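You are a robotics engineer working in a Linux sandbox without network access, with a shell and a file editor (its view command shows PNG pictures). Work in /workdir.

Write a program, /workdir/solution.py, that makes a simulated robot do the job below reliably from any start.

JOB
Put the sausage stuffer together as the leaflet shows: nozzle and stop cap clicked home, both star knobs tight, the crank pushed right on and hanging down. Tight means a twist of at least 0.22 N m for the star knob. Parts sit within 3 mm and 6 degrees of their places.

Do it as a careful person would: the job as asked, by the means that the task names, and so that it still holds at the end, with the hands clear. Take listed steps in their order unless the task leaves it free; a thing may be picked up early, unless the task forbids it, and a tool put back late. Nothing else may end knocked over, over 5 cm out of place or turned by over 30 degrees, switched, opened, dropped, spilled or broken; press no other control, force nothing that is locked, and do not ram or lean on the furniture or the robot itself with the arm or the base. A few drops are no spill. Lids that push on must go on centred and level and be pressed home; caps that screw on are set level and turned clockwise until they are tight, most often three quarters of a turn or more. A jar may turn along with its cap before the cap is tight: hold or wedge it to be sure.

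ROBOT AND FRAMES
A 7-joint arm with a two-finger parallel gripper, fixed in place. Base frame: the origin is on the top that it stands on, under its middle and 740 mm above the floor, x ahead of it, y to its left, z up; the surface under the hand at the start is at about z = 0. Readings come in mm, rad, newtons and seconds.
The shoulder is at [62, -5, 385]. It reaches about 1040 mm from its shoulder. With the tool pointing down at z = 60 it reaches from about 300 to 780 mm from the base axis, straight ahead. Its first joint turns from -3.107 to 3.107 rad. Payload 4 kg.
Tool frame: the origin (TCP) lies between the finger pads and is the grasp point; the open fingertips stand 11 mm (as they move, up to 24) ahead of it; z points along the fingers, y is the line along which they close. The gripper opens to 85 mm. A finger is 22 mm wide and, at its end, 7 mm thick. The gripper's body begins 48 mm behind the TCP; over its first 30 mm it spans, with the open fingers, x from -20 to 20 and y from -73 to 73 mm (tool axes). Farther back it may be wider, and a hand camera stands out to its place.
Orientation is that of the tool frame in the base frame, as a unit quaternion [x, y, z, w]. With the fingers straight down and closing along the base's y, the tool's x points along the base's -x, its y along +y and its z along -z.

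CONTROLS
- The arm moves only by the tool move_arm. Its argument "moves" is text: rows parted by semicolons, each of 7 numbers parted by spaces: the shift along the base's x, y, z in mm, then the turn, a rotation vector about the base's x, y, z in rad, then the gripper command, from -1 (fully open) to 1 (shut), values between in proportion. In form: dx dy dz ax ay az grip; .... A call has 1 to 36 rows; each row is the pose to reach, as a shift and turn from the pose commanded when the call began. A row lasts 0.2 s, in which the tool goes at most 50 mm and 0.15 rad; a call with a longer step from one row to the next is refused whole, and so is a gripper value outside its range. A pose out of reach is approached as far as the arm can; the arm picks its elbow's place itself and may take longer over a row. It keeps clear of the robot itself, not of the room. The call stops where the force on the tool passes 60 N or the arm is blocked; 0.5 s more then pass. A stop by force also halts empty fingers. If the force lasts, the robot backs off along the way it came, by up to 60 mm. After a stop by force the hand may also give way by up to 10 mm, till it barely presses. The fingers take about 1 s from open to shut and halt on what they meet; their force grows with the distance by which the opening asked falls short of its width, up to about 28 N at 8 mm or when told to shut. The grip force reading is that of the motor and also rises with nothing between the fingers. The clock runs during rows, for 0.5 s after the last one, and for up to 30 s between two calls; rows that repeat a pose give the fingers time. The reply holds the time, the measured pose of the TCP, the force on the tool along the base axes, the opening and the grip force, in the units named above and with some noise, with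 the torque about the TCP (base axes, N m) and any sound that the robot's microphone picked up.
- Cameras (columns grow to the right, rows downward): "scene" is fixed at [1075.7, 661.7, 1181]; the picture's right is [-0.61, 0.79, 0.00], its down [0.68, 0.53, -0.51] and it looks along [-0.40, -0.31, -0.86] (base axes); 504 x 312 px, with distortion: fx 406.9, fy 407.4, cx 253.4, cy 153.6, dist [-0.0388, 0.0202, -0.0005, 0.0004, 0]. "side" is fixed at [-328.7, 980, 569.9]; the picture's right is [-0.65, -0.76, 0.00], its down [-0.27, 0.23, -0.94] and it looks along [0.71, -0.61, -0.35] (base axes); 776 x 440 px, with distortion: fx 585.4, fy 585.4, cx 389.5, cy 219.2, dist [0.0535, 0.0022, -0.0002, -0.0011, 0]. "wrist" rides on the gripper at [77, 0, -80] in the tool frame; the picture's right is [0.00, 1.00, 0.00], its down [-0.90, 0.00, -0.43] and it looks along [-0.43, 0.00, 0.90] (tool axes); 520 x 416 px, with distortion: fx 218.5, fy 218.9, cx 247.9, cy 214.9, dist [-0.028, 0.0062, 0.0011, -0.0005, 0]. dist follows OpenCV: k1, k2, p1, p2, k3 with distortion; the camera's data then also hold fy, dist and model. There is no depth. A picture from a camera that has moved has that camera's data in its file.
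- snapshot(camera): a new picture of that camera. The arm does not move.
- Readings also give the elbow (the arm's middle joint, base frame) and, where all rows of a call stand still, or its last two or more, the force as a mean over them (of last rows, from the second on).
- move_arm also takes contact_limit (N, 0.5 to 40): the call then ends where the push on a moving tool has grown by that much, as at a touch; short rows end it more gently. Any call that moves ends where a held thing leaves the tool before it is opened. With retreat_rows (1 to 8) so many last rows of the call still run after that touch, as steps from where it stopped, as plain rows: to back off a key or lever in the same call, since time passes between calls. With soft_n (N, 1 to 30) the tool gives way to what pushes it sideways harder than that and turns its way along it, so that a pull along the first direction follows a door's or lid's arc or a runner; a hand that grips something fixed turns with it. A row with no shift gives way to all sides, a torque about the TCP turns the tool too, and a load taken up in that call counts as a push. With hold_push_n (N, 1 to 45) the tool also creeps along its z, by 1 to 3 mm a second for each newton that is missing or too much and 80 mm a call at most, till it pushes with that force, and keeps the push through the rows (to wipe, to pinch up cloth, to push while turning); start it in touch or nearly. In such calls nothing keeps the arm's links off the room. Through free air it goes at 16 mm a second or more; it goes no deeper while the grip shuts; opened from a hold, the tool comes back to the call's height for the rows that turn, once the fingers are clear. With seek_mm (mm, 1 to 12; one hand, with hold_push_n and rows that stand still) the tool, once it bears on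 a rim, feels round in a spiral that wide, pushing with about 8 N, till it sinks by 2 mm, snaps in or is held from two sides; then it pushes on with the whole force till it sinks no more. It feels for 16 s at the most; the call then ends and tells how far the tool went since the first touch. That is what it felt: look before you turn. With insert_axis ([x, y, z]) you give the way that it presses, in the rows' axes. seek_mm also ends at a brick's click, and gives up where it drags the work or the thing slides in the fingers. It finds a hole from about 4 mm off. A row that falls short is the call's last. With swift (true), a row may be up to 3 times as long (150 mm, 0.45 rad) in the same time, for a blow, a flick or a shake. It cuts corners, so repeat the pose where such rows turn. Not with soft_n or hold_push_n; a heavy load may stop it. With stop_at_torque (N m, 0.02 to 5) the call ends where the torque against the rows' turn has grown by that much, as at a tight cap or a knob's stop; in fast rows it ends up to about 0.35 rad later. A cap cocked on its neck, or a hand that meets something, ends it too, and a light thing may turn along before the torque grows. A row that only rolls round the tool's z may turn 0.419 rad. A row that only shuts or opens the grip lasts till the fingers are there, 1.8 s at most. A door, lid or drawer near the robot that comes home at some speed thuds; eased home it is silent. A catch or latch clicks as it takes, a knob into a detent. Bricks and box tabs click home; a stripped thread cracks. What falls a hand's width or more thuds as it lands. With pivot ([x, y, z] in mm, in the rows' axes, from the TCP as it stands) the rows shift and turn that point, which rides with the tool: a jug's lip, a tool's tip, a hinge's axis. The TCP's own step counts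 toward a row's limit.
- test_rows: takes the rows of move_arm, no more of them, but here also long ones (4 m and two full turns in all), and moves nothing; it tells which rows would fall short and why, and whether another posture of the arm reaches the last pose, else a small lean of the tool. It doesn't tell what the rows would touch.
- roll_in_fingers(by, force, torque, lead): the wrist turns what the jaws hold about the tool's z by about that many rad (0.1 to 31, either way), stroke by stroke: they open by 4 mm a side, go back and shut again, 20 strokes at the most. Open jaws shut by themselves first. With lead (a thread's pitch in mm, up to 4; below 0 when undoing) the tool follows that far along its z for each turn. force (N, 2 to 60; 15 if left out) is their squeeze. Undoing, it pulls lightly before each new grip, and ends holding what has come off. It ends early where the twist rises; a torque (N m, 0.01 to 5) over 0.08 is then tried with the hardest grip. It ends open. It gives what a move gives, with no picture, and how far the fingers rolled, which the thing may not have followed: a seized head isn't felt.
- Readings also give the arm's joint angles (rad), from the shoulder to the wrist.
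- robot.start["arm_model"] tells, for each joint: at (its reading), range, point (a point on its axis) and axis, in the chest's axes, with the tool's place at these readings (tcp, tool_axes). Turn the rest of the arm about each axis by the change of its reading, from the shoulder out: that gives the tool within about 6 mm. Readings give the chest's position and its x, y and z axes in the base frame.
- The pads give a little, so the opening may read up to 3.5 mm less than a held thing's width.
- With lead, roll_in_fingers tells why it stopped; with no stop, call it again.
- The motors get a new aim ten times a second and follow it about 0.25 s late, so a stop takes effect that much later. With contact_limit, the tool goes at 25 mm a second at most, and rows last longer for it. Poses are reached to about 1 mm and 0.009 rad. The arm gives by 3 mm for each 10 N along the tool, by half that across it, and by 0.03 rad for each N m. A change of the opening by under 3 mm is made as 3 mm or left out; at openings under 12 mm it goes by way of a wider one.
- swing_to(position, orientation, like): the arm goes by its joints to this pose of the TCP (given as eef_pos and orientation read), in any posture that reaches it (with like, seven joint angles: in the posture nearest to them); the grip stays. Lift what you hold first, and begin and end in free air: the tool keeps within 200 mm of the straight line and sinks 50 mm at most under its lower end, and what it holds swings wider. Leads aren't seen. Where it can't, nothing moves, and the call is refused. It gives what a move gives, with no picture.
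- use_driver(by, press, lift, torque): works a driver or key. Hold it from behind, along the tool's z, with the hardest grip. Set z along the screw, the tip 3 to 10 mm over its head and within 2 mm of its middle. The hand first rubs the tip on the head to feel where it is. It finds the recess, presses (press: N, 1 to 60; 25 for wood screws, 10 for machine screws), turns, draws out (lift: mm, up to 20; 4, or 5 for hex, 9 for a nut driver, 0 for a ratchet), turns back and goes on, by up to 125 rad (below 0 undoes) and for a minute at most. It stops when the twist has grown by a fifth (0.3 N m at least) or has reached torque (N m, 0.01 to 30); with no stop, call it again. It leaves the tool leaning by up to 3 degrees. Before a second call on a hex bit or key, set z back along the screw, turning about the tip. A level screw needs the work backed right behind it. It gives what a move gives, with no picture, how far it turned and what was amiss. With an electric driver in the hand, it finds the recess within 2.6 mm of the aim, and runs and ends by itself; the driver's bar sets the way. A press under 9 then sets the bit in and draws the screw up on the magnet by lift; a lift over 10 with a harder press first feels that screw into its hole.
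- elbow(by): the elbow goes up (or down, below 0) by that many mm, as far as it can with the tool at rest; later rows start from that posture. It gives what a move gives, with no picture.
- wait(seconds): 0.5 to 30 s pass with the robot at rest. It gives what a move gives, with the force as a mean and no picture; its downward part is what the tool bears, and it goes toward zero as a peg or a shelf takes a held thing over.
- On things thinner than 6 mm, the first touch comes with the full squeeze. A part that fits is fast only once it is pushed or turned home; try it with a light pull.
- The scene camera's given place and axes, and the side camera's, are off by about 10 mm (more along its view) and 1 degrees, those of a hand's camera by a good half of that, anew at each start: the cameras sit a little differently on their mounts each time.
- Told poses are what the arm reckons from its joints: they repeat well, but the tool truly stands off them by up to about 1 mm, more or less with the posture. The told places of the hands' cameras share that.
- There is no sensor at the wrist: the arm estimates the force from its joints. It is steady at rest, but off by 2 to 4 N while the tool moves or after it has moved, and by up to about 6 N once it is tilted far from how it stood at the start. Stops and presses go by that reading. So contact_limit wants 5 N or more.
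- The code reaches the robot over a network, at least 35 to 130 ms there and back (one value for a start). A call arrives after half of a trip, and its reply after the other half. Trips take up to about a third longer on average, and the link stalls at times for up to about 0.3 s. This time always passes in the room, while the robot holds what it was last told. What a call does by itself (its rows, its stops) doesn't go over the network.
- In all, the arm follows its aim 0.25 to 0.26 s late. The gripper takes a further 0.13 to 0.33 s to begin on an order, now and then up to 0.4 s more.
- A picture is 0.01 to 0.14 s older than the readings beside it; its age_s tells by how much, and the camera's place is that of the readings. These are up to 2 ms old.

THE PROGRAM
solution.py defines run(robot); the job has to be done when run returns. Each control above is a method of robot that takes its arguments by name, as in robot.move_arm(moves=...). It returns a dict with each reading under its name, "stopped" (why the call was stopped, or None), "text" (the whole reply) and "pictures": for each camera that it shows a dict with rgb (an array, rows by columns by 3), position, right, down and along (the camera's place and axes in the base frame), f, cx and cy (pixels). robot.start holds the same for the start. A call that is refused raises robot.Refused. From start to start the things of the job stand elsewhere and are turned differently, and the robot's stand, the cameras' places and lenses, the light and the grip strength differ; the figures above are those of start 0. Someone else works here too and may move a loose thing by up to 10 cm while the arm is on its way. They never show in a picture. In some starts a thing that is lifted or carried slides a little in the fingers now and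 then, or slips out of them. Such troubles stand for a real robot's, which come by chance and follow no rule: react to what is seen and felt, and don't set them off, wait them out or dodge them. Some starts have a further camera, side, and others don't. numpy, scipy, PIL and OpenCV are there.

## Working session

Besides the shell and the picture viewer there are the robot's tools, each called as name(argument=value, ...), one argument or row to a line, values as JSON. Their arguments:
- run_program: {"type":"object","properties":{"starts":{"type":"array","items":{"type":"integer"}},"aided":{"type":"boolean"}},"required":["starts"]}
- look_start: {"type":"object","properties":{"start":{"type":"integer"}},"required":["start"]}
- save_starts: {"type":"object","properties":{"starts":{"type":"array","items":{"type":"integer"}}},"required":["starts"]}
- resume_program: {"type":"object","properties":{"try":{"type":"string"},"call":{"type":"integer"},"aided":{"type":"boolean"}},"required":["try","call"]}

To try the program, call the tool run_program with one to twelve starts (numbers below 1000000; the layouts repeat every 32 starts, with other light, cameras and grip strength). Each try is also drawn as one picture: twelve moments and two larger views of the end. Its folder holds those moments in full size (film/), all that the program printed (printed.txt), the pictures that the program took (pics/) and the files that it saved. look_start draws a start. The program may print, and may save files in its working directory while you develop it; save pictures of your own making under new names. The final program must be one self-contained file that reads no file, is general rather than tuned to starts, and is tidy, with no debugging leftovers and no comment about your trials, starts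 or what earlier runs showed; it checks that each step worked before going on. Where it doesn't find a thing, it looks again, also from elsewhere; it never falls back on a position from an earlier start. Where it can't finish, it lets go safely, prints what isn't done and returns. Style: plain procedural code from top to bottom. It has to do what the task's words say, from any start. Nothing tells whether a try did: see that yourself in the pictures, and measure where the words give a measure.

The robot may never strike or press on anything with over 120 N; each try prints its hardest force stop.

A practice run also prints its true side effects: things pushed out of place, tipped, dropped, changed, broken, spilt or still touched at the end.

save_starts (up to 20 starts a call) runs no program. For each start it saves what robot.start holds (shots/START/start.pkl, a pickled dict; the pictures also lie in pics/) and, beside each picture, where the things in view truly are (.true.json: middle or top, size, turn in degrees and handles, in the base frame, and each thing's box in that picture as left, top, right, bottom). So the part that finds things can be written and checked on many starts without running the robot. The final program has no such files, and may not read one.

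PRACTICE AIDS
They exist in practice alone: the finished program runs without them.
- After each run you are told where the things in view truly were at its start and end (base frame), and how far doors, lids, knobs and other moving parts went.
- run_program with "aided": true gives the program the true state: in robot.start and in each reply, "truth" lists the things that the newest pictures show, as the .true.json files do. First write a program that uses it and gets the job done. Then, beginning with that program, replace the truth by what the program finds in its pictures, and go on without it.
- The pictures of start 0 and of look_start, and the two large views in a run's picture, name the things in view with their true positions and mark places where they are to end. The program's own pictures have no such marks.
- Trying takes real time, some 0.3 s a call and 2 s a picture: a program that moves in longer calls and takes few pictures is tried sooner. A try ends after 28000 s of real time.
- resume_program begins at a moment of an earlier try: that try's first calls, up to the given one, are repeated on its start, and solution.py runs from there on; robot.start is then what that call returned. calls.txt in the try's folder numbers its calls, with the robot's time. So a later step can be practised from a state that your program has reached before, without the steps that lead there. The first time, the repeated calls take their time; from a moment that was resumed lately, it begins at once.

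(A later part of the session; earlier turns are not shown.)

```bash
cd /workdir && cat src/f_plan.py
```

```text
# ---------------------------------------------------------------------------
# Room for the hand, and ways through it
# ---------------------------------------------------------------------------

WORKSPACE = np.array([[-640, -560, 0], [700, 410, 950]])     # about the base; a wall stands behind the leaflet
ALLOWANCE = np.array([1, 1, 2, 2, 2] * 2 + [3, 5, 5, 5, 5, 8])     # mm kept free round each of the hand's boxes
CORNERS = np.array(list(np.ndindex(2, 2, 2)))[:, None]


def shape_of(name):
    return SHAPES[name.split()[0]]


def raised(T, by):
    return shift(0, 0, by) @ T


def backed(T, by):
    return T @ shift(0, 0, -by)


def obstacles(job, *leave_out):
    points = np.concatenate([apply(T, shape_of(name)["skin"]) for name, T in job["things"].items() if name not in leave_out])
    cells, cell_of = np.unique((points / 20).round(), axis=0, return_inverse=True)
    return {"points": points, "cells": cells * 20, "cell of": cell_of.ravel(), "tree": cKDTree(points)}


def hand_corners(opening):
    boxes = hand_boxes(opening)
    return np.where(CORNERS, boxes[:, 0], boxes[:, 1])


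def box_gaps(boxes, P):
    return (norm(np.maximum(np.maximum(boxes[:, 0] - P[:, None], P[:, None] - boxes[:, 1]), 0), axis=2) - ALLOWANCE).min(1)


def slack(job, room, T, opening, load=None):
    """Spare room (mm, 30 at most) round the hand and forearm at pose T, and round the points that they carry."""
    boxes, spare = hand_boxes(opening), [30]
    corners = apply(inv(job["things"]["base"]) @ T, hand_corners(opening))
    spare.append((np.minimum(corners - WORKSPACE[0], WORKSPACE[1] - corners).min(2) - ALLOWANCE).min())
    cells = apply(inv(T), room["cells"])
    near = np.flatnonzero((np.abs(cells - [20, 0, -165]) < [125, 125, 245]).all(1))
    gaps = np.full(len(cells), 99.0)
    gaps[near] = box_gaps(boxes, cells[near])
    close = (gaps < min(gaps.min() + 25, 48))[room["cell of"]]
    spare.append(box_gaps(boxes, apply(inv(T), room["points"][close])).min(initial=30))
    forearm = np.linspace(elbow_at(job, T), backed(T, job["hand length"])[:3, 3], 12)
    spare.append(room["tree"].query(forearm, distance_upper_bound=100)[0].min() - 65)
    if load is not None:
        points = apply(T, load)
        spare += [room["tree"].query(points, distance_upper_bound=30)[0].min() - 1, points[:, 2].min() - job["bench"] + 1]
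    return min(spare)


def barred(job, T):
    """Whether the arm was once stopped on its way to about this pose."""
    return any(distance(T, other, 100) < 40 for other in job["barred"])


def strain(job, room, poses, opening):
    """A cost for working at the poses: it grows near joint limits and obstacles, and is endless beyond them."""
    postures = [posture(job, T) for T in poses]
    margin = min(margin for _, margin in postures)
    if margin < 0.12 or np.abs(np.diff([q[6] for q, _ in postures])).max() > 4:
        return np.inf
    spare = 30
    for T in poses:
        spare = min(spare, slack(job, room, T, opening))
        if spare < 0 or barred(job, T):
            return np.inf
    return (lean_of(poses[0]) ** 2 + 8 * max(0, 0.5 - margin) ** 2 + 1.5 / (2 + spare) + max(0, 0.2 - abs(postures[0][0][5]))
            + 0.02 * postures[0][0][6] ** 2)


def carried_points(job):
    if job["held"]:
        return apply(job["in hand"], shape_of(job["held"])["skin"][::3])


def exits(T):
    """Short ways from pose T to places from which the hand might rise."""
    yield [T]
    yield [T, raised(T, 60)]
    for back in (50, 110):
        yield [T, backed(T, back)]
    for back in (0, 50, 110):
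        for side in circle(70, n=8):
            yield [T, backed(T, back), shift(*side, 0) @ backed(T, back)]


def route(job, B):
    """Legs from the present pose to pose B: out and up, across (turning about the arm's first axis), down and in."""
    A, room, load = job["aim"], obstacles(job, job["held"]), carried_points(job)

    def clear(poses, needed):
        fine = subdivide(poses, 12, 0.1)
        postures = [posture(job, T) for T in [poses[0], *fine]]
        return (min(margin for _, margin in postures) > min(0.1, postures[0][1] - 0.02)
                and np.abs(np.diff([q[6] for q, _ in postures])).max() < 4
                and all(slack(job, room, T, job["opening"], load) > needed for T in fine))

    def climb(ways, height, needed):
        while ways:
            low, (joints, margin) = polar(job, ways[0][-1]), posture(job, ways[0][-1])
            over = np.r_[low[:2], max(height, low[2]), low[3:]]
            easy = np.r_[low[0], 450, over[2], 0, 0, low[5] - 0.7 * joints[6]]
            for share in (0, 0.06, 0.12, 0.2, 0.3, 0.45, 0.7, 1):
                way = ways[0] + [from_polar(job, *place) for place in np.linspace(low, over + share * (easy - over), 3)[1:]]
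                if posture(job, way[-1])[1] > min(0.2, margin - 0.01) and clear(way, needed):
                    return way
            del ways[0]

    ends = [slack(job, room, T, job["opening"], load) for T in (A, B)]
    far = distance(A, B, 200) > 40
    for needed in (18, 8, 1):
        ways = [list(exits(T)) for T in (A, B)]
        for height in max(A[2, 3], B[2, 3]) + np.arange(0, 391, 30):
            up, down = (climb(way, height, min(needed / 4, end - 1)) for way, end in zip(ways, ends))
            for extra in 2 * np.pi * np.array([0, 1, -1])[:, None] * np.eye(6)[5] if up and down else []:
                across = [from_polar(job, *place) for place in np.linspace(polar(job, up[-1]), polar(job, down[-1]) + extra, 13)]
                if clear(across, needed if far else min(needed, min(ends) - 1)):
                    return up[1:], across[1:] if far else [down[-1]], down[-2::-1]
    job["barred"].append(B)
    raise Trouble("no clear way for the hand")


# ---------------------------------------------------------------------------
# Grasps. Every part goes home along its own -z.
# ---------------------------------------------------------------------------

def pinch(width, point, depth, yaw, tilt):
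    """The tool's pose with the fingertips so deep beyond a point; tilt > 0 leans it to the camera's side."""
    return shift(*point) @ turn(yaw * Z) @ turn(np.radians(tilt) * Y) @ DOWN @ shift(0, 0, depth - fingertip(width))


def low_pinch(width, y, yaw, tilt, height=1.8):
    """The tool's pose for a low thing at y: the fingers' lowest corner stays just over the bench."""
    side = 1 if tilt > 0 else -1
    corner = side * np.interp(abs(tilt), [0, 15, 30, 45, 60], [11, 9, 3.5, 0, -3])
    point = apply(standing(0, y, yaw), np.array([corner, 0, height]))
    return pinch(width, point, 0, yaw, tilt) @ shift(-11 * side, 0, 0)


QUARTER = np.pi / 2
TILTS = (0, -12, 12, -24, 24, -36, 36, -48)

# For each part: its place on the base; the way (mm) from first touch to there; the last mm of that, which take a
# push of so many N; its number of like turns; grasps to fit it with, further ones to move it with and ones to press
# it home with, each as (width, tool pose as the part lies, extra cost).
PARTS = {
    "nozzle": {"place": shift(0, -82, 26.5) @ FORWARD, "way": 26, "stiff": 10, "push": 26, "turns": 24,
               "fit": [(20, pinch(20, (0, y, 26), depth, yaw, tilt), extra)
                       for y, depth, extra in ((-39, 12, 0), (-39, 7, 0.5), (-64, 7, 0.8), (-80, 6, 1.2))
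                       for yaw in (-QUARTER, QUARTER) for tilt in (0, -12, 12, -24, -36)]},
    "pin": {"place": shift(11.8, -69.9, 47.3), "way": 34, "stiff": 8, "push": 12, "turns": 24,
            "fit": [(14.6, low_pinch(14.6, -10, QUARTER, tilt), 0) for tilt in (-45, -55)],
            "move": [(14.6 + 12 * abs(skew), low_pinch(14.6, -9.3, yaw + skew, tilt, height), 2 * abs(skew) + height / 4)
                     for yaw in (-QUARTER, QUARTER) for skew in (0, -0.3, 0.3, -0.6, 0.6)
                     for tilt in (0, 15, -15, 28, -30, -45) for height in (1.8, 4.5)],
            "press": [(14.6, LYING["pin"] @ pinch(14.6, (0, 0, 12), 6, 0, tilt), 0) for tilt in TILTS[:3]]},
    "barrel": {"place": shift(0, 0, 52), "way": 10, "stiff": 2, "push": 5, "turns": 24,
               "fit": [(7, shift(42.3, 0, 92) @ turn(0.13 * Y) @ pinch(7, (0, 0, 0), 16, yaw, tilt), abs(tilt) / 30)
                       for yaw in (-QUARTER, QUARTER) for tilt in TILTS[:5]]},
    "piston": {"place": shift(0, 0, 52), "way": 100, "stiff": 3, "push": 8, "turns": 24,
               "fit": [(13.6, pinch(13.6, (0, 0, 150), 14, 0, tilt), 0) for tilt in TILTS],
               "move": [(13.6, pinch(13.6, (0, 0, z), 7, 0, tilt), z / 60) for z in (70, 95) for tilt in (45, 55, -55)]},
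    "bridge": {"place": shift(0, 0, 152), "way": 78, "stiff": 3, "push": 8, "turns": 1,
               "fit": [(44, pinch(44, (2, 0, 32), 12, yaw, tilt), 0) for yaw in (-QUARTER, QUARTER) for tilt in TILTS[:7]],
               "move": [(32, pinch(32, (-10, 0, 32), 12, yaw, tilt), 0.3) for yaw in (0, np.pi) for tilt in TILTS]
               + [(44, pinch(44, (2, 0, 24), 7, yaw, tilt), 1) for yaw in (-QUARTER, QUARTER) for tilt in (-45, 45)]},
    "knob": {"place": shift(66.1, 0, 159.7), "way": 13.3, "stiff": 10, "push": 5, "turns": 24,
             "fit": [(38, pinch(38, (0, 0, 23), 5.5, QUARTER, 0), 0)],
             "move": [(38, pinch(38, (0, 0, 23), 7, QUARTER, tilt), 0) for tilt in (*TILTS, 48)]
             + [(38, inv(tipped("knob", 180)) @ low_pinch(38, 0, 0, tilt), 0) for tilt in (-50, -42, 42)]},
    "cap": {"place": shift(0, 0, 220.6), "way": 9, "stiff": 6, "push": 16, "turns": 24,
            "fit": [(26, pinch(26, (0, 0, 18), 9, 0, tilt), abs(tilt) / 30) for tilt in TILTS[:3]],
            "move": [(26, pinch(26, (0, 0, 18), 8, 0, tilt), 0) for tilt in TILTS]
            + [(26, pinch(26, (0, 0, 17), 5, 0, side * tilt) @ shift(x, 0, 0), 1)
               for side in (-1, 1) for tilt in (42, 110, 122, 135) for x in (-2.5, 2.5)]},
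    "crank": {"place": shift(0, 0, 152) @ SHAFT @ shift(0, 0, 49.1), "way": 20.5, "stiff": 14, "push": 22, "turns": 1,
              "fit": [(22.2, low_pinch(22.2, 0, np.sign(tilt) * QUARTER, tilt), 0) for tilt in (-45, -55, -35, -20, 25, 15, 1)],
              "move": [(22, pinch(22, (0, -65, 42), 12, yaw, tilt), 0.3) for yaw in np.arange(12) * np.pi / 6 for tilt in TILTS]
              + [(22.2, low_pinch(22.2, 0, yaw, tilt), 0) for yaw in (-QUARTER, QUARTER) for tilt in (0, 15, -15, -30)]
              + [(22, pinch(22, (0, -65, 40), 1.5, yaw, tilt), 1) for yaw in (0, np.pi) for tilt in (-50, -40, 40, 50)]},
}
STEPS = ["nozzle", "pin", "barrel", "piston", "bridge", "knob 1", "knob 2", "cap", "crank"]


def part_of(name):
    return PARTS[name.split()[0]]


def lying(name):
    return LYING.get(name.split()[0], SAME)


def like_turns(name):
    n = part_of(name)["turns"]
    return [turn(2 * np.pi * k / n * Z) for k in range(n)]


def best_pick(job, room, name, P, width, G):
    """The easiest way to take a part at pose P with grasp G or a like one: (cost, that grasp, opening)."""
    best = (np.inf, G, width)
    for S in like_turns(name):
        T = P @ S @ G
        if lean_of(T) ** 2 < min(best[0], 1.2):
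            for spare, extra in ((22, 0), (9, 0.5)):
                cost = extra + strain(job, room, [T, backed(T, 35), backed(T, 70), raised(T, 50), raised(T, 120)], width + spare)
                best = min(best, (cost, S @ G, width + spare), key=lambda option: option[0])
                if cost < np.inf:
                    break
    return best


def home_of(job, name):
    return job["things"]["base"] @ turn(np.pi * Z * (name == "knob 2")) @ part_of(name)["place"]


def best_fitting(job, room, name, width, G):
    """The easiest way to bring a part home with grasp G: (cost, the part's pose there)."""
    best, way = (np.inf, None), part_of(name)["way"]
    for S in like_turns(name):
        Q = home_of(job, name) @ S
        T = backed(Q, -8 * (name == "pin")) @ G
        if lean_of(T) ** 2 < best[0]:
            cost = strain(job, room, [T, backed(Q, -way / 2) @ G, backed(Q, -way - 12) @ G, backed(T, 60)], width + 9)
            best = min(best, (cost, Q), key=lambda option: option[0])
    return best


def grasps_of(name, *uses):
    return [(width, inv(lying(name)) @ G, extra) for use in uses for width, G, extra in part_of(name).get(use, [])]


def in_nozzle_lane(job, points):
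    x, y, _ = apply(inv(job["things"]["base"]), points).T
    return (np.abs(x) < 48) & (y < -85) & (y > -235)


def free_spots(job, room, name):
    """Places for a part on the bare bench, in easy reach and away from the part that is due, the best first."""
    grid = apply(job["things"]["base"], np.mgrid[-440:441:20, -180:141:20, 0:1].reshape(3, -1).T.astype(float))
    taken = np.concatenate([room["cells"][room["cells"][:, 2] < 250], grid[in_nozzle_lane(job, grid)]])
    free = cKDTree(taken[:, :2]).query(grid[:, :2])[0]
    bare = np.min([colour_at(job["survey"], "bench", grid[None] + [*side, 0])[0] for side in circle(45, n=4)], 0) > 0.3
    x, y, _ = (grid - job["shoulder"]).T
    worth = (np.minimum(free, 130) - 0.4 * np.maximum(0, np.abs(np.hypot(x, y) - 490) - 70)
             - 100 * np.maximum(0, np.abs(np.arctan2(y, x)) - 1.3))
    due = STEPS[min(len(job["done"]), len(STEPS) - 1)]
    if due != name and due in job["things"]:
        worth -= 200 * (norm(grid - job["things"][due][:3, 3], axis=1) < 230)
    worth[(free < 45) | ~bare] = -np.inf
    while worth.max() > -np.inf:
        spot = grid[worth.argmax()]
        yield spot
        worth[norm(grid - spot, axis=1) < 70] = -np.inf


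def pick_plans(job, name, *uses):
    """The ways to take a part from where it is, the best first."""
    room, plans = obstacles(job, name), []
    for width, G, extra in grasps_of(name, *uses):
        cost, G, opening = best_pick(job, room, name, job["things"][name], width, G)
        if cost < np.inf:
            plans.append({"cost": cost + extra, "grasp": G, "width": width, "opening": opening})
    return sorted(plans, key=lambda plan: plan["cost"])


def cheapest(plans):
    return min((plan for plan in plans if plan["cost"] < np.inf), key=lambda plan: plan["cost"], default=None)


def plan_fitting(job, name):
    """The best plan to take a part from where it lies and fit it, or None."""
    room, plans = obstacles(job, name), []
    for pick in pick_plans(job, name, "fit"):
        cost, Q = best_fitting(job, room, name, pick["width"], pick["grasp"])
        plans.append({**pick, "cost": pick["cost"] + cost, "to": Q})
    return cheapest(plans)


def plan_pressing(job, name):
    return cheapest(pick_plans(job, name, "press" if "press" in part_of(name) else "fit"))


def level_fingers(name, Q, G):
    """The like pose to Q at which grasp G comes from above with both fingers equally high."""
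    return min((Q @ S for S in like_turns(name)), key=lambda P: round(abs((P @ G)[2, 1]), 3) + ((P @ G)[2, 2] > 0))


def refitting_costs(job, name):
    """A function that tells how hard it will be, when a part's turn comes, to take it from a pose and fit it."""
    built = {other: home_of(job, other) for other in STEPS[:STEPS.index(name)]}
    job = {**job, "things": {**job["things"], **built}}
    room, fixed = obstacles(job, name), obstacles(job, *STEPS[STEPS.index(name):])
    fits = [(extra + best_fitting(job, fixed, name, width, G)[0], width, G) for width, G, extra in grasps_of(name, "fit")]
    fits = sorted(fits, key=lambda option: option[0])[:3]
    return lambda Q: min(cost + best_pick(job, room, name, Q, width, G)[0] for cost, width, G in fits)


def plan_laying(job, name, picks, lies, cost_after):
    """The best plan to take a part in one of the given ways and lay it down so at a free place, or None."""
    picks = [(pick, level_fingers(name, lies, pick["grasp"])) for pick in picks]
    picks = [(pick, like) for pick, like in picks if lean_of(like @ pick["grasp"]) < 1.05][:4]
    room, skin, plans = obstacles(job, name), apply(lies, shape_of(name)["skin"][::5]), []
    middle = (skin.min(0) + skin.max(0)) / 2 * [1, 1, 0]
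    for count, spot in enumerate(free_spots(job, room, name) if picks else []):
        for yaw in np.arange(12) * np.pi / 6:
            level = shift(*spot) @ turn(yaw * Z) @ shift(*-middle)
            points = apply(level, skin)
            if room["tree"].query(points)[0].min() < 25 or in_nozzle_lane(job, points).any():
                continue
            after = cost_after(level @ lies)
            for pick, like in picks if after < np.inf else []:
                T = level @ like @ pick["grasp"]
                fall = max(0, job["bench"] + 1.5 - apply(T, hand_corners(pick["width"]))[..., 2].min())
                T = raised(T, min(fall, 5))
                cost = strain(job, room, [T, backed(T, 70), raised(T, 50)], pick["width"] + 22) + fall / 4
                plans.append({**pick, "cost": pick["cost"] + cost + after, "to": T @ inv(pick["grasp"])})
        if count >= 2 and cheapest(plans):
            break
    return cheapest(plans)


def has_fallen(job, name):
    return abs(job["things"][name][2, 2] - lying(name)[2, 2]) > 0.2


def plan_placing(job, name, picks):
    """The best plan to lay a part down so that it can be fitted from there; one that is upside down goes on its side."""
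    kind = name.split()[0]
    lies = TIPPED[kind][0] if kind == "nozzle" else lying(name)
    plan = picks and plan_laying(job, name, picks, lies, refitting_costs(job, name))
    if not plan and kind in ("knob", "cap") and has_fallen(job, name):
        plan = plan_laying(job, name, picks, TIPPED[kind][0], lambda Q: 0)
    return plan or None


def plan_moving(job, name):
    return plan_placing(job, name, pick_plans(job, name, "fit", "move"))
```

```bash
cd /workdir && cat src/g_look.py src/h_job.py
```

```text
# ---------------------------------------------------------------------------
# Getting about and looking
# ---------------------------------------------------------------------------

def arrive(job, T):
    """Make up for what the arm sags or was put off its aim by."""
    for _ in range(2):
        if distance(job["tool"], T, 80) > 1.5:
            job["aim"] = job["tool"]
            move(job, T, mm=10, rad=0.04)


def travel(job, T):
    up, across, down = route(job, T)
    room, pace = obstacles(job, job["held"]), 22 if job["held"] else 40
    for leg in (up, *[across[i:i + 4] for i in range(0, len(across), 4)], down):
        if not np.allclose(leg, job["aim"], atol=1e-4) and not move(job, *leg, mm=22 if leg is down else pace):
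            job["barred"].append(T)
            raise Trouble("the arm did not get through")
        if slack(job, room, job["aim"], job["opening"], carried_points(job)) > 15:
            raise_elbow(job)
    arrive(job, T)


def viewpoint(job, target, far, lean, roll):
    """The tool's pose for a picture of the target."""
    bearing = np.arctan2(*(target - job["shoulder"])[1::-1])
    R = (turn(bearing * Z) @ turn([*lean, 0]) @ turn(roll * Z) @ DOWN)[:3, :3]
    return pose(target - R @ (far * CAMERA[:3, :3] @ unit(np.array([0, -0.15, 1])) + CAMERA[:3, 3]), R)


def look_at(job, target, far, lean=(0, 0), roll=0):
    """Take a picture of the target, with the tool leaning and rolled about as given as far as there is room."""
    room, options = obstacles(job, job["held"]), []
    for more_lean in (0, -0.2, 0.2, -0.4, 0.4, -0.6, -0.8):
        for more_roll in (0, -0.8, 0.8, -1.6, 1.6, -2.4, 2.4):
            for farther in (0, 100):
                T = viewpoint(job, target, far + farther, np.add(lean, (0, more_lean)), roll + more_roll)
                options.append((more_lean ** 2 + 0.1 * more_roll ** 2 + farther / 200, T))
    for _, T in sorted(options, key=lambda option: option[0]):
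        if posture(job, T)[1] > 0.25 and slack(job, room, T, job["opening"]) > 20 and not barred(job, T):
            travel(job, T)
            return take_picture(job)
    raise Trouble("no place to look from")


def on_base(job, x, y, z=0):
    return apply(job["things"]["base"], np.array([x, y, z], float))


def points_of(job, name):
    return apply(job["things"][name], shape_of(name)["skin"])


def middle_of(job, name):
    points = points_of(job, name)
    return (points.min(0) + points.max(0)) / 2


def loose_parts(job):
    return [name for name in STEPS if name in job["things"] and name not in job["done"] and name != job["held"]]


def find_base(job):
    """Roughly place the base from the first pictures, or else from more that are taken on the spot."""
    views = [place_camera(job, make_view(picture, job["tool"] if camera == "wrist" else None, job["opening"]))
             for camera, picture in job["robot"].start["pictures"].items()]
    way = np.sign(job["reply"]["joint angles"][6])
    for _ in range(3):
        found = [option for view in views for option in locate(job, "base", [view], (400, 0), 700, ROUGHLY)]
        merit, T = max(found, key=lambda option: option[0], default=(0, None))
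        if merit > 0.15:
            return standing(*T[:2, 3], heading(T))
        move(job, job["aim"] @ turn(1.7 * way * Z))
        views = [take_picture(job)]
    raise Trouble("the stuffer's base is not to be seen")


def sightings(job, name, views, middle, reach, leeway):
    """Poses within reach of the middle, on the bench and where nothing else stands, at which the pictures show a thing."""
    taken, found = obstacles(job, name, "rest")["tree"], []
    for merit, T in locate(job, name.split()[0], views, middle[:2], reach, leeway):
        points = apply(T, shape_of(name)["skin"])
        x, y, _ = apply(inv(job["things"]["base"]), points.mean(0))
        if abs(x) < 620 and -250 < y < 400 and np.mean(taken.query(points)[0] < 4) < 0.3:
            found.append((merit, T, points.mean(0)))
    return found


def survey(job):
    """Find the base, calibrate the hand's camera on it, and find everything else."""
    base = find_base(job)
    job["things"] = {"base": base, "stand": SAME, "leaflet": base @ shift(0, 170, 0), "unseen": base}
    views = [look_at(job, on_base(job, 0, -30), 480)]
    for lean, roll in (((0, -0.4), -2.5), ((0.35, 0), -1.4), ((0, 0.15), 0), ((-0.35, 0), 1.4), ((0, -0.1), 2.5)):
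        views.append(look_at(job, on_base(job, 0, -15, 60), 360, lean, roll))
    views += [look_at(job, on_base(job, x, -60), 450) for x in (-300, 300)]
    calibrate(job, views)
    job["survey"] = views
    del job["things"]["unseen"]
    for name in ["leaflet", "block", "rest", *STEPS]:
        middle, reach = (on_base(job, 0, 210), 200) if name == "leaflet" else (on_base(job, 0, 0), 560)
        found = sightings(job, name, views, middle, reach, ON_BENCH)
        if found and found[0][0] > (0.14 if name in STEPS else 0.1):
            job["things"][name] = found[0][1]
    for name in STEPS:
        if name not in job["things"]:
            look_for(job, name)


def views_round(job, place, far, lean):
    return [look_at(job, place, far, (side * lean, 0), -side) for side in (1, 0, -1)]


def look_closely(job, name, T, middle):
    """Enter a thing's pose if pictures from nearby bear out that it lies about at pose T, whichever way up."""
    job["things"][name] = T
    size = norm(points_of(job, name) - middle, axis=1).max()
    views = views_round(job, middle, 190 + size, 0.55)
    found = sightings(job, name, views, middle, int(15 + size), ANYHOW)
    del job["things"][name]
    if found and found[0][0] > 0.32:
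        job["things"][name] = found[0][1]
    return name in job["things"]


def look_for(job, name):
    """Find a thing anew: first round where it was last, then all over the bench."""
    places, tried = [on_base(job, x, -30) for x in (0, -330, 330)], []
    if name in job["things"]:
        places.insert(0, middle_of(job, name) * [1, 1, 0])
        del job["things"][name]
    for place in places:
        for merit, T, middle in sightings(job, name, views_round(job, place, 400, 0.3), place, 320, ANYHOW)[:3]:
            if merit > 0.26 and all(norm(middle - other) > 30 for other in tried):
                if look_closely(job, name, T, middle):
                    return
                tried.append(middle)
    raise Trouble("the %s is not to be seen" % name)


def in_front(job, name):
    """The things that may hide the named one."""
    return [(shape_of(other), T) for other, T in job["things"].items()
            if other not in (name, "stand") and norm((T - job["things"][name])[:2, 3]) < 300]


def refine(job, name, view, T, leeway, reaches, frame=None):
    """A thing's pose near T as a picture shows it, or None if edges and colours do not bear it out."""
    others = in_front(job, name)
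    T, support = fit_pose(shape_of(name), T, [view], leeway, frame, reaches=reaches, others=others)
    match = 0.6 if name == "barrel" else colour_match(shape_of(name), T, [view], others)[0]
    return T if match > 0.35 and support + 0.2 * match > 0.41 else None


def look_over(job, name):
    """Check from above that a part, and whatever else shows, still lies where it did."""
    if name not in job["things"]:
        look_for(job, name)
    view = look_at(job, middle_of(job, name), 340)
    for other in [other for other in ("block", "rest") if other in job["things"]] + loose_parts(job):
        T = job["things"][other]
        shown = colour_match(shape_of(other), T, [view], in_front(job, other))[1]
        if shown > 0.7 and norm((T - view["camera"])[:3, 3]) < 550 and refine(job, other, view, T, ON_BENCH, (5, 3)) is None:
            look_for(job, other)


def look_in_hand(job, view):
    """Find how the held part sits in the fingers, if the picture shows that."""
    name, frame = job["held"], view["tool"] @ shift(0, 0, 12)
    job["things"][name] = view["tool"] @ job["in hand"]
    leeway = np.array([2, 2, 2, 0.05, 0.05, 0.03] if name == "barrel" else [2, 0.4, 1, 0.02, 0.05, 0.02])
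    for factor, reaches in ((1, (12, 8, 5, 3)), (3, (24, 16, 8, 5, 3))):
        T = refine(job, name, view, job["things"][name], factor * leeway, reaches, frame)
        if T is not None:
            job["in hand"], job["things"][name] = inv(view["tool"]) @ T, T
            return


def stuffer_offset(job, view, name):
    """How far the stuffer seems to stand off its known pose, as the hand's camera sees it from here."""
    base = job["things"]["base"]
    built = joined([(shape_of(other), inv(base) @ job["things"][other]) for other in ["base", *job["done"]] if other != name])
    T, support = fit_pose(built, base, [view], [0.3, 0.3, 0.1, 1e-4, 1e-4, 2e-4], reaches=(4, 3),
                          others=[(shape_of(name), job["things"][name])])
    return T @ inv(base) if support > 0.3 else SAME


def look_at_seat(job, name):
    """See how far a part that was put on the stuffer is short of its place; if in doubt, from more sides."""
    gap, spin = None, 0.3 if "knob" in name else 0.01
    for roll in (None, -1, 1, 2, -2):
        view = take_picture(job) if roll is None else look_at(job, middle_of(job, name), 260, (-0.4 * np.sign(roll), 0), roll)
        offset = stuffer_offset(job, view, name)
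        T = offset @ job["things"][name]
        T = refine(job, name, view, T, [0.7, 0.7, 5, 0.01, 0.01, spin], (9, 6, 3), T)
        if T is not None:
            gap = (inv(offset @ home_of(job, name)) @ T)[2, 3]
            job["things"][name] = backed(inv(offset) @ T, gap if gap < 2 else 0)
            if gap < 2 or roll in (1, 2, -2):
                return gap
    if gap is None:
        look_for(job, name)
        raise Trouble("the %s has not stayed on the stuffer" % name)
    return gap


# ---------------------------------------------------------------------------
# Taking parts and putting them down
# ---------------------------------------------------------------------------

def hover(job, name, plan):
    """Bring the open hand before the grasp of a plan."""
    if plan["opening"] < job["opening"]:
        set_opening(job, plan["opening"])
    travel(job, backed(job["things"][name] @ plan["grasp"], 70))
    set_opening(job, plan["opening"])


def approach(job, name, planner):
    """Hover over a loose part, with a plan that a close picture bears out. None if there is no plan."""
    for _ in range(4):
        plan, before = planner(job, name), job["things"][name]
        if plan is None:
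            return None
        hover(job, name, plan)
        T = refine(job, name, take_picture(job), before, ON_BENCH, (12, 8, 5, 3))
        if T is None:
            look_for(job, name)
            continue
        job["things"][name] = T
        spin = turn(heading(inv(before) @ T) * Z) if part_of(name)["turns"] > 1 else SAME
        if distance(before @ spin, T, 40) < 5:
            return {**plan, "grasp": inv(spin) @ plan["grasp"], "to": plan["to"] @ spin}
    raise Trouble("the %s does not stay put" % name)


def grasp(job, name, plan):
    T = job["things"][name] @ plan["grasp"]
    move(job, T, mm=5, contact_limit=10)
    if distance(job["tool"], T, 0) < 4:
        set_opening(job, 0)
        if min(width for width, _, _ in grasps_of(name, "fit", "move")) - 4 < job["opening"] < plan["width"] + 5:
            job["held"], job["in hand"] = name, inv(job["tool"]) @ job["things"][name]
            return
        set_opening(job, plan["opening"])
    move(job, backed(T, 70), mm=15)
    raise Trouble("the fingers did not close on the %s" % name)


def take(job, name, plan):
    grasp(job, name, plan)
    move(job, raised(job["aim"], 12), mm=4)
    look_in_hand(job, take_picture(job))


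def holding_at(job, Q):
    """The tool's pose that brings the held part to pose Q."""
    return Q @ inv(job["in hand"])


def let_go(job, Q, spare=11):
    """Release the held part at pose Q and draw the hand back."""
    job["things"][job["held"]], job["held"] = Q, None
    set_opening(job, job["opening"] + spare)
    job["aim"] = job["tool"]
    move(job, backed(job["aim"], 70), mm=15)


def set_down(job, Q):
    travel(job, raised(holding_at(job, Q), 15))
    look_in_hand(job, take_picture(job))
    move(job, holding_at(job, Q), mm=3, contact_limit=6)
    let_go(job, Q, 18)


def put_aside(job, name):
    """Move a part to a free place from which it can be fitted. False if there is no way to."""
    plan = approach(job, name, plan_moving)
    if plan:
        fallen = has_fallen(job, name)
        take(job, name, plan)
        set_down(job, plan["to"])
        if fallen:
            look_for(job, name)
    return bool(plan)


def in_the_way(job, name, *planners):
    """A loose part that keeps the planners from a plan for the named one."""
    others = sorted(set(loose_parts(job)) - {name}, key=lambda other: norm(middle_of(job, other) - middle_of(job, name)))
    trial = {**job, "things": dict(job["things"])}
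    for other in others:
        del trial["things"][other]
        if any(planner(trial, name) for planner in planners):
            return other
    job["barred"].clear()
    look_for(job, name)
    raise Trouble("the %s cannot be got at" % name)


def shift_part(job, name, depth=2):
    """Put a part aside, and before that whatever is in its way."""
    look_over(job, name)
    if not put_aside(job, name):
        if not depth:
            raise Trouble("the %s cannot be got at" % name)
        shift_part(job, in_the_way(job, name, plan_moving), depth - 1)
        shift_part(job, name, depth - 1)


def fetch(job, name):
    """Take a part so that it can be fitted, and return the pose at which it will be home."""
    moved = False
    for _ in range(7):
        look_over(job, name)
        blocking = [other for other in loose_parts(job) if name == "nozzle" != other
                    and in_nozzle_lane(job, points_of(job, other)).any()]
        for other in blocking:
            shift_part(job, other)
        plan = approach(job, name, plan_fitting)
        if plan:
            take(job, name, plan)
            return plan["to"]
        if moved and not has_fallen(job, name):
            shift_part(job, in_the_way(job, name, plan_fitting))
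            moved = False
        elif put_aside(job, name):
            moved = True
        else:
            shift_part(job, in_the_way(job, name, plan_fitting, plan_moving))
    raise Trouble("the %s cannot be taken so that it fits" % name)


# ---------------------------------------------------------------------------
# Fitting parts
# ---------------------------------------------------------------------------

PITCH = 1.5         # mm, of the knobs' thread
TIGHT = 0.4         # N m


def gap_to(job, Q):
    """How far the held part is short of pose Q, along its way in."""
    return (inv(Q) @ job["tool"] @ job["in hand"])[2, 3]


def slide(job, Q, gap, limit=8):
    """Move the held part along its way in or out until it is so far short of pose Q, or meets something."""
    move(job, shift(*(gap - gap_to(job, Q)) * Q[:3, 2]) @ job["aim"], mm=2, contact_limit=limit)
    return gap_to(job, Q)


def press(job, Q, force, **options):
    read(job, job["robot"].move_arm(moves=rows_text(job, [job["aim"]] * 10), hold_push_n=force,
                                    insert_axis=(-Q[:3, 2]).tolist(), **options))
    job["aim"] = job["tool"]
    check_hold(job)
    return gap_to(job, Q)


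def insert(job, name, Q):
    """Slide the held part into its place as far as it goes without a push."""
    way, stiff = part_of(name)["way"], part_of(name)["stiff"]
    travel(job, holding_at(job, backed(Q, -way - 14)))
    for attempt in range(3):
        view = take_picture(job)
        look_in_hand(job, view)
        seat = stuffer_offset(job, view, name) @ Q
        T = holding_at(job, backed(seat, -way - 5))
        move(job, T, mm=5, rad=0.03)
        arrive(job, T)
        gap, before = slide(job, seat, stiff), np.inf
        while stiff + 1.5 < gap < before - 1.5 and (attempt or gap < way - 3):
            before, gap = gap, press(job, seat, 10, **{"seek_mm": 3} if attempt else {})
            if stiff + 1.5 < gap < before - 1.5:
                gap = slide(job, seat, stiff)
        if gap <= stiff + 1.5:
            return
        slide(job, seat, way + 14, 25)
    raise Trouble("the %s does not go in" % name)


def screw(job, Q, by):
    """Turn the held knob clockwise by so many rad and let go. True if it became tight on the way."""
    job["things"][job["held"]], job["held"] = Q, None
    place, tight = job["tool"][:2, 3], False
    for _ in range(6):
        if by < 0.5 or tight:
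            break
        reply = read(job, job["robot"].roll_in_fingers(by=min(by, 12), force=20, torque=TIGHT, lead=PITCH))
        by, tight = by - reply["fingers rolled"], "rose to the torque" in reply["text"]
        job["aim"], job["grip"] = job["tool"], 1 - job["opening"] / 42.5
        move(job, pose([*place, job["tool"][2, 3]], (turn(heading(job["tool"]) * Z) @ DOWN)[:3, :3]))
    above = raised(job["aim"], 70)
    move(job, above, mm=15)
    move(job, above @ turn(0.5 * job["reply"]["joint angles"][6] * Z))
    return tight


def drive_home(job, name, Q):
    """Push or screw the held part the last of its way, and let go of it."""
    for more in (0, 9, 18):
        gap = press(job, Q, part_of(name)["push"] + more)
        if job["snapped"] or name not in ("nozzle", "cap"):
            break
    press(job, Q, 2)
    if "knob" in name:
        screw(job, Q, max(1, (gap - 0.7) / PITCH * 2 * np.pi))
    else:
        let_go(job, backed(Q, -max(gap, 0)))


def on_its_way_home(job, name):
    if name not in job["things"]:
        return False
    offset = inv(home_of(job, name)) @ job["things"][name]
    return norm(offset[:2, 3]) < 5 and offset[2, 2] > 0.98 and offset[2, 3] < part_of(name)["way"]


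def regrasp(job, name):
    """Take hold again of a part that is on the stuffer, and return the pose at which it will be home."""
    plan = plan_pressing(job, name)
    if plan is None:
        raise Trouble("the %s cannot be got at on the stuffer" % name)
    hover(job, name, plan)
    grasp(job, name, plan)
    return backed(job["things"][name], (inv(home_of(job, name)) @ job["things"][name])[2, 3])


def fit_part(job, name):
    job["snapped"] = False
    if not on_its_way_home(job, name):
        Q = fetch(job, name)
        insert(job, name, Q)
        if name == "pin":
            let_go(job, backed(Q, -gap_to(job, Q) / 2))
        else:
            drive_home(job, name, Q)
    if look_at_seat(job, name) > 2:
        drive_home(job, name, regrasp(job, name))
        if look_at_seat(job, name) > 3:
            raise Trouble("the %s is not home" % name)
    job["done"].append(name)


def tighten(job, name):
    if not screw(job, regrasp(job, name), 36) or look_at_seat(job, name) > 3:
        raise Trouble("the %s is not tight" % name)


# ---------------------------------------------------------------------------
# The job
# ---------------------------------------------------------------------------

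def recover(job):
    """After trouble: end with an empty hand."""
    settle(job, 2)
    job["aim"], name = job["tool"], job["held"]
    if name:
        job["things"][name] = job["tool"] @ job["in hand"]
        if job["opening"] < 3 or on_its_way_home(job, name):
            let_go(job, job["things"][name])
            if not on_its_way_home(job, name):
                look_for(job, name)
        else:
            plan = plan_placing(job, name, [{"cost": 0, "grasp": inv(job["in hand"]), "width": job["opening"]}])
            if plan is None:
                raise Trouble("no place to put the %s down" % name)
            set_down(job, plan["to"])


def keep_trying(job, step, *names):
    for attempt in range(8):
        try:
            if attempt:
                recover(job)
            return step(job, *names)
        except (Trouble, job["robot"].Refused) as trouble:
            print("Trouble:", trouble)
    raise Trouble("too much trouble")


def work(job):
    if "survey" not in job:
        keep_trying(job, survey)
    for name in STEPS[len(job["done"]):]:
        keep_trying(job, fit_part, name)
        for knob in ("knob 2", "knob 1") * 2 if name == "knob 2" else ():
            keep_trying(job, tighten, knob)
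    look_at(job, on_base(job, 0, -30, 120), 380)


def run(robot):
    work(start_job(robot))
```

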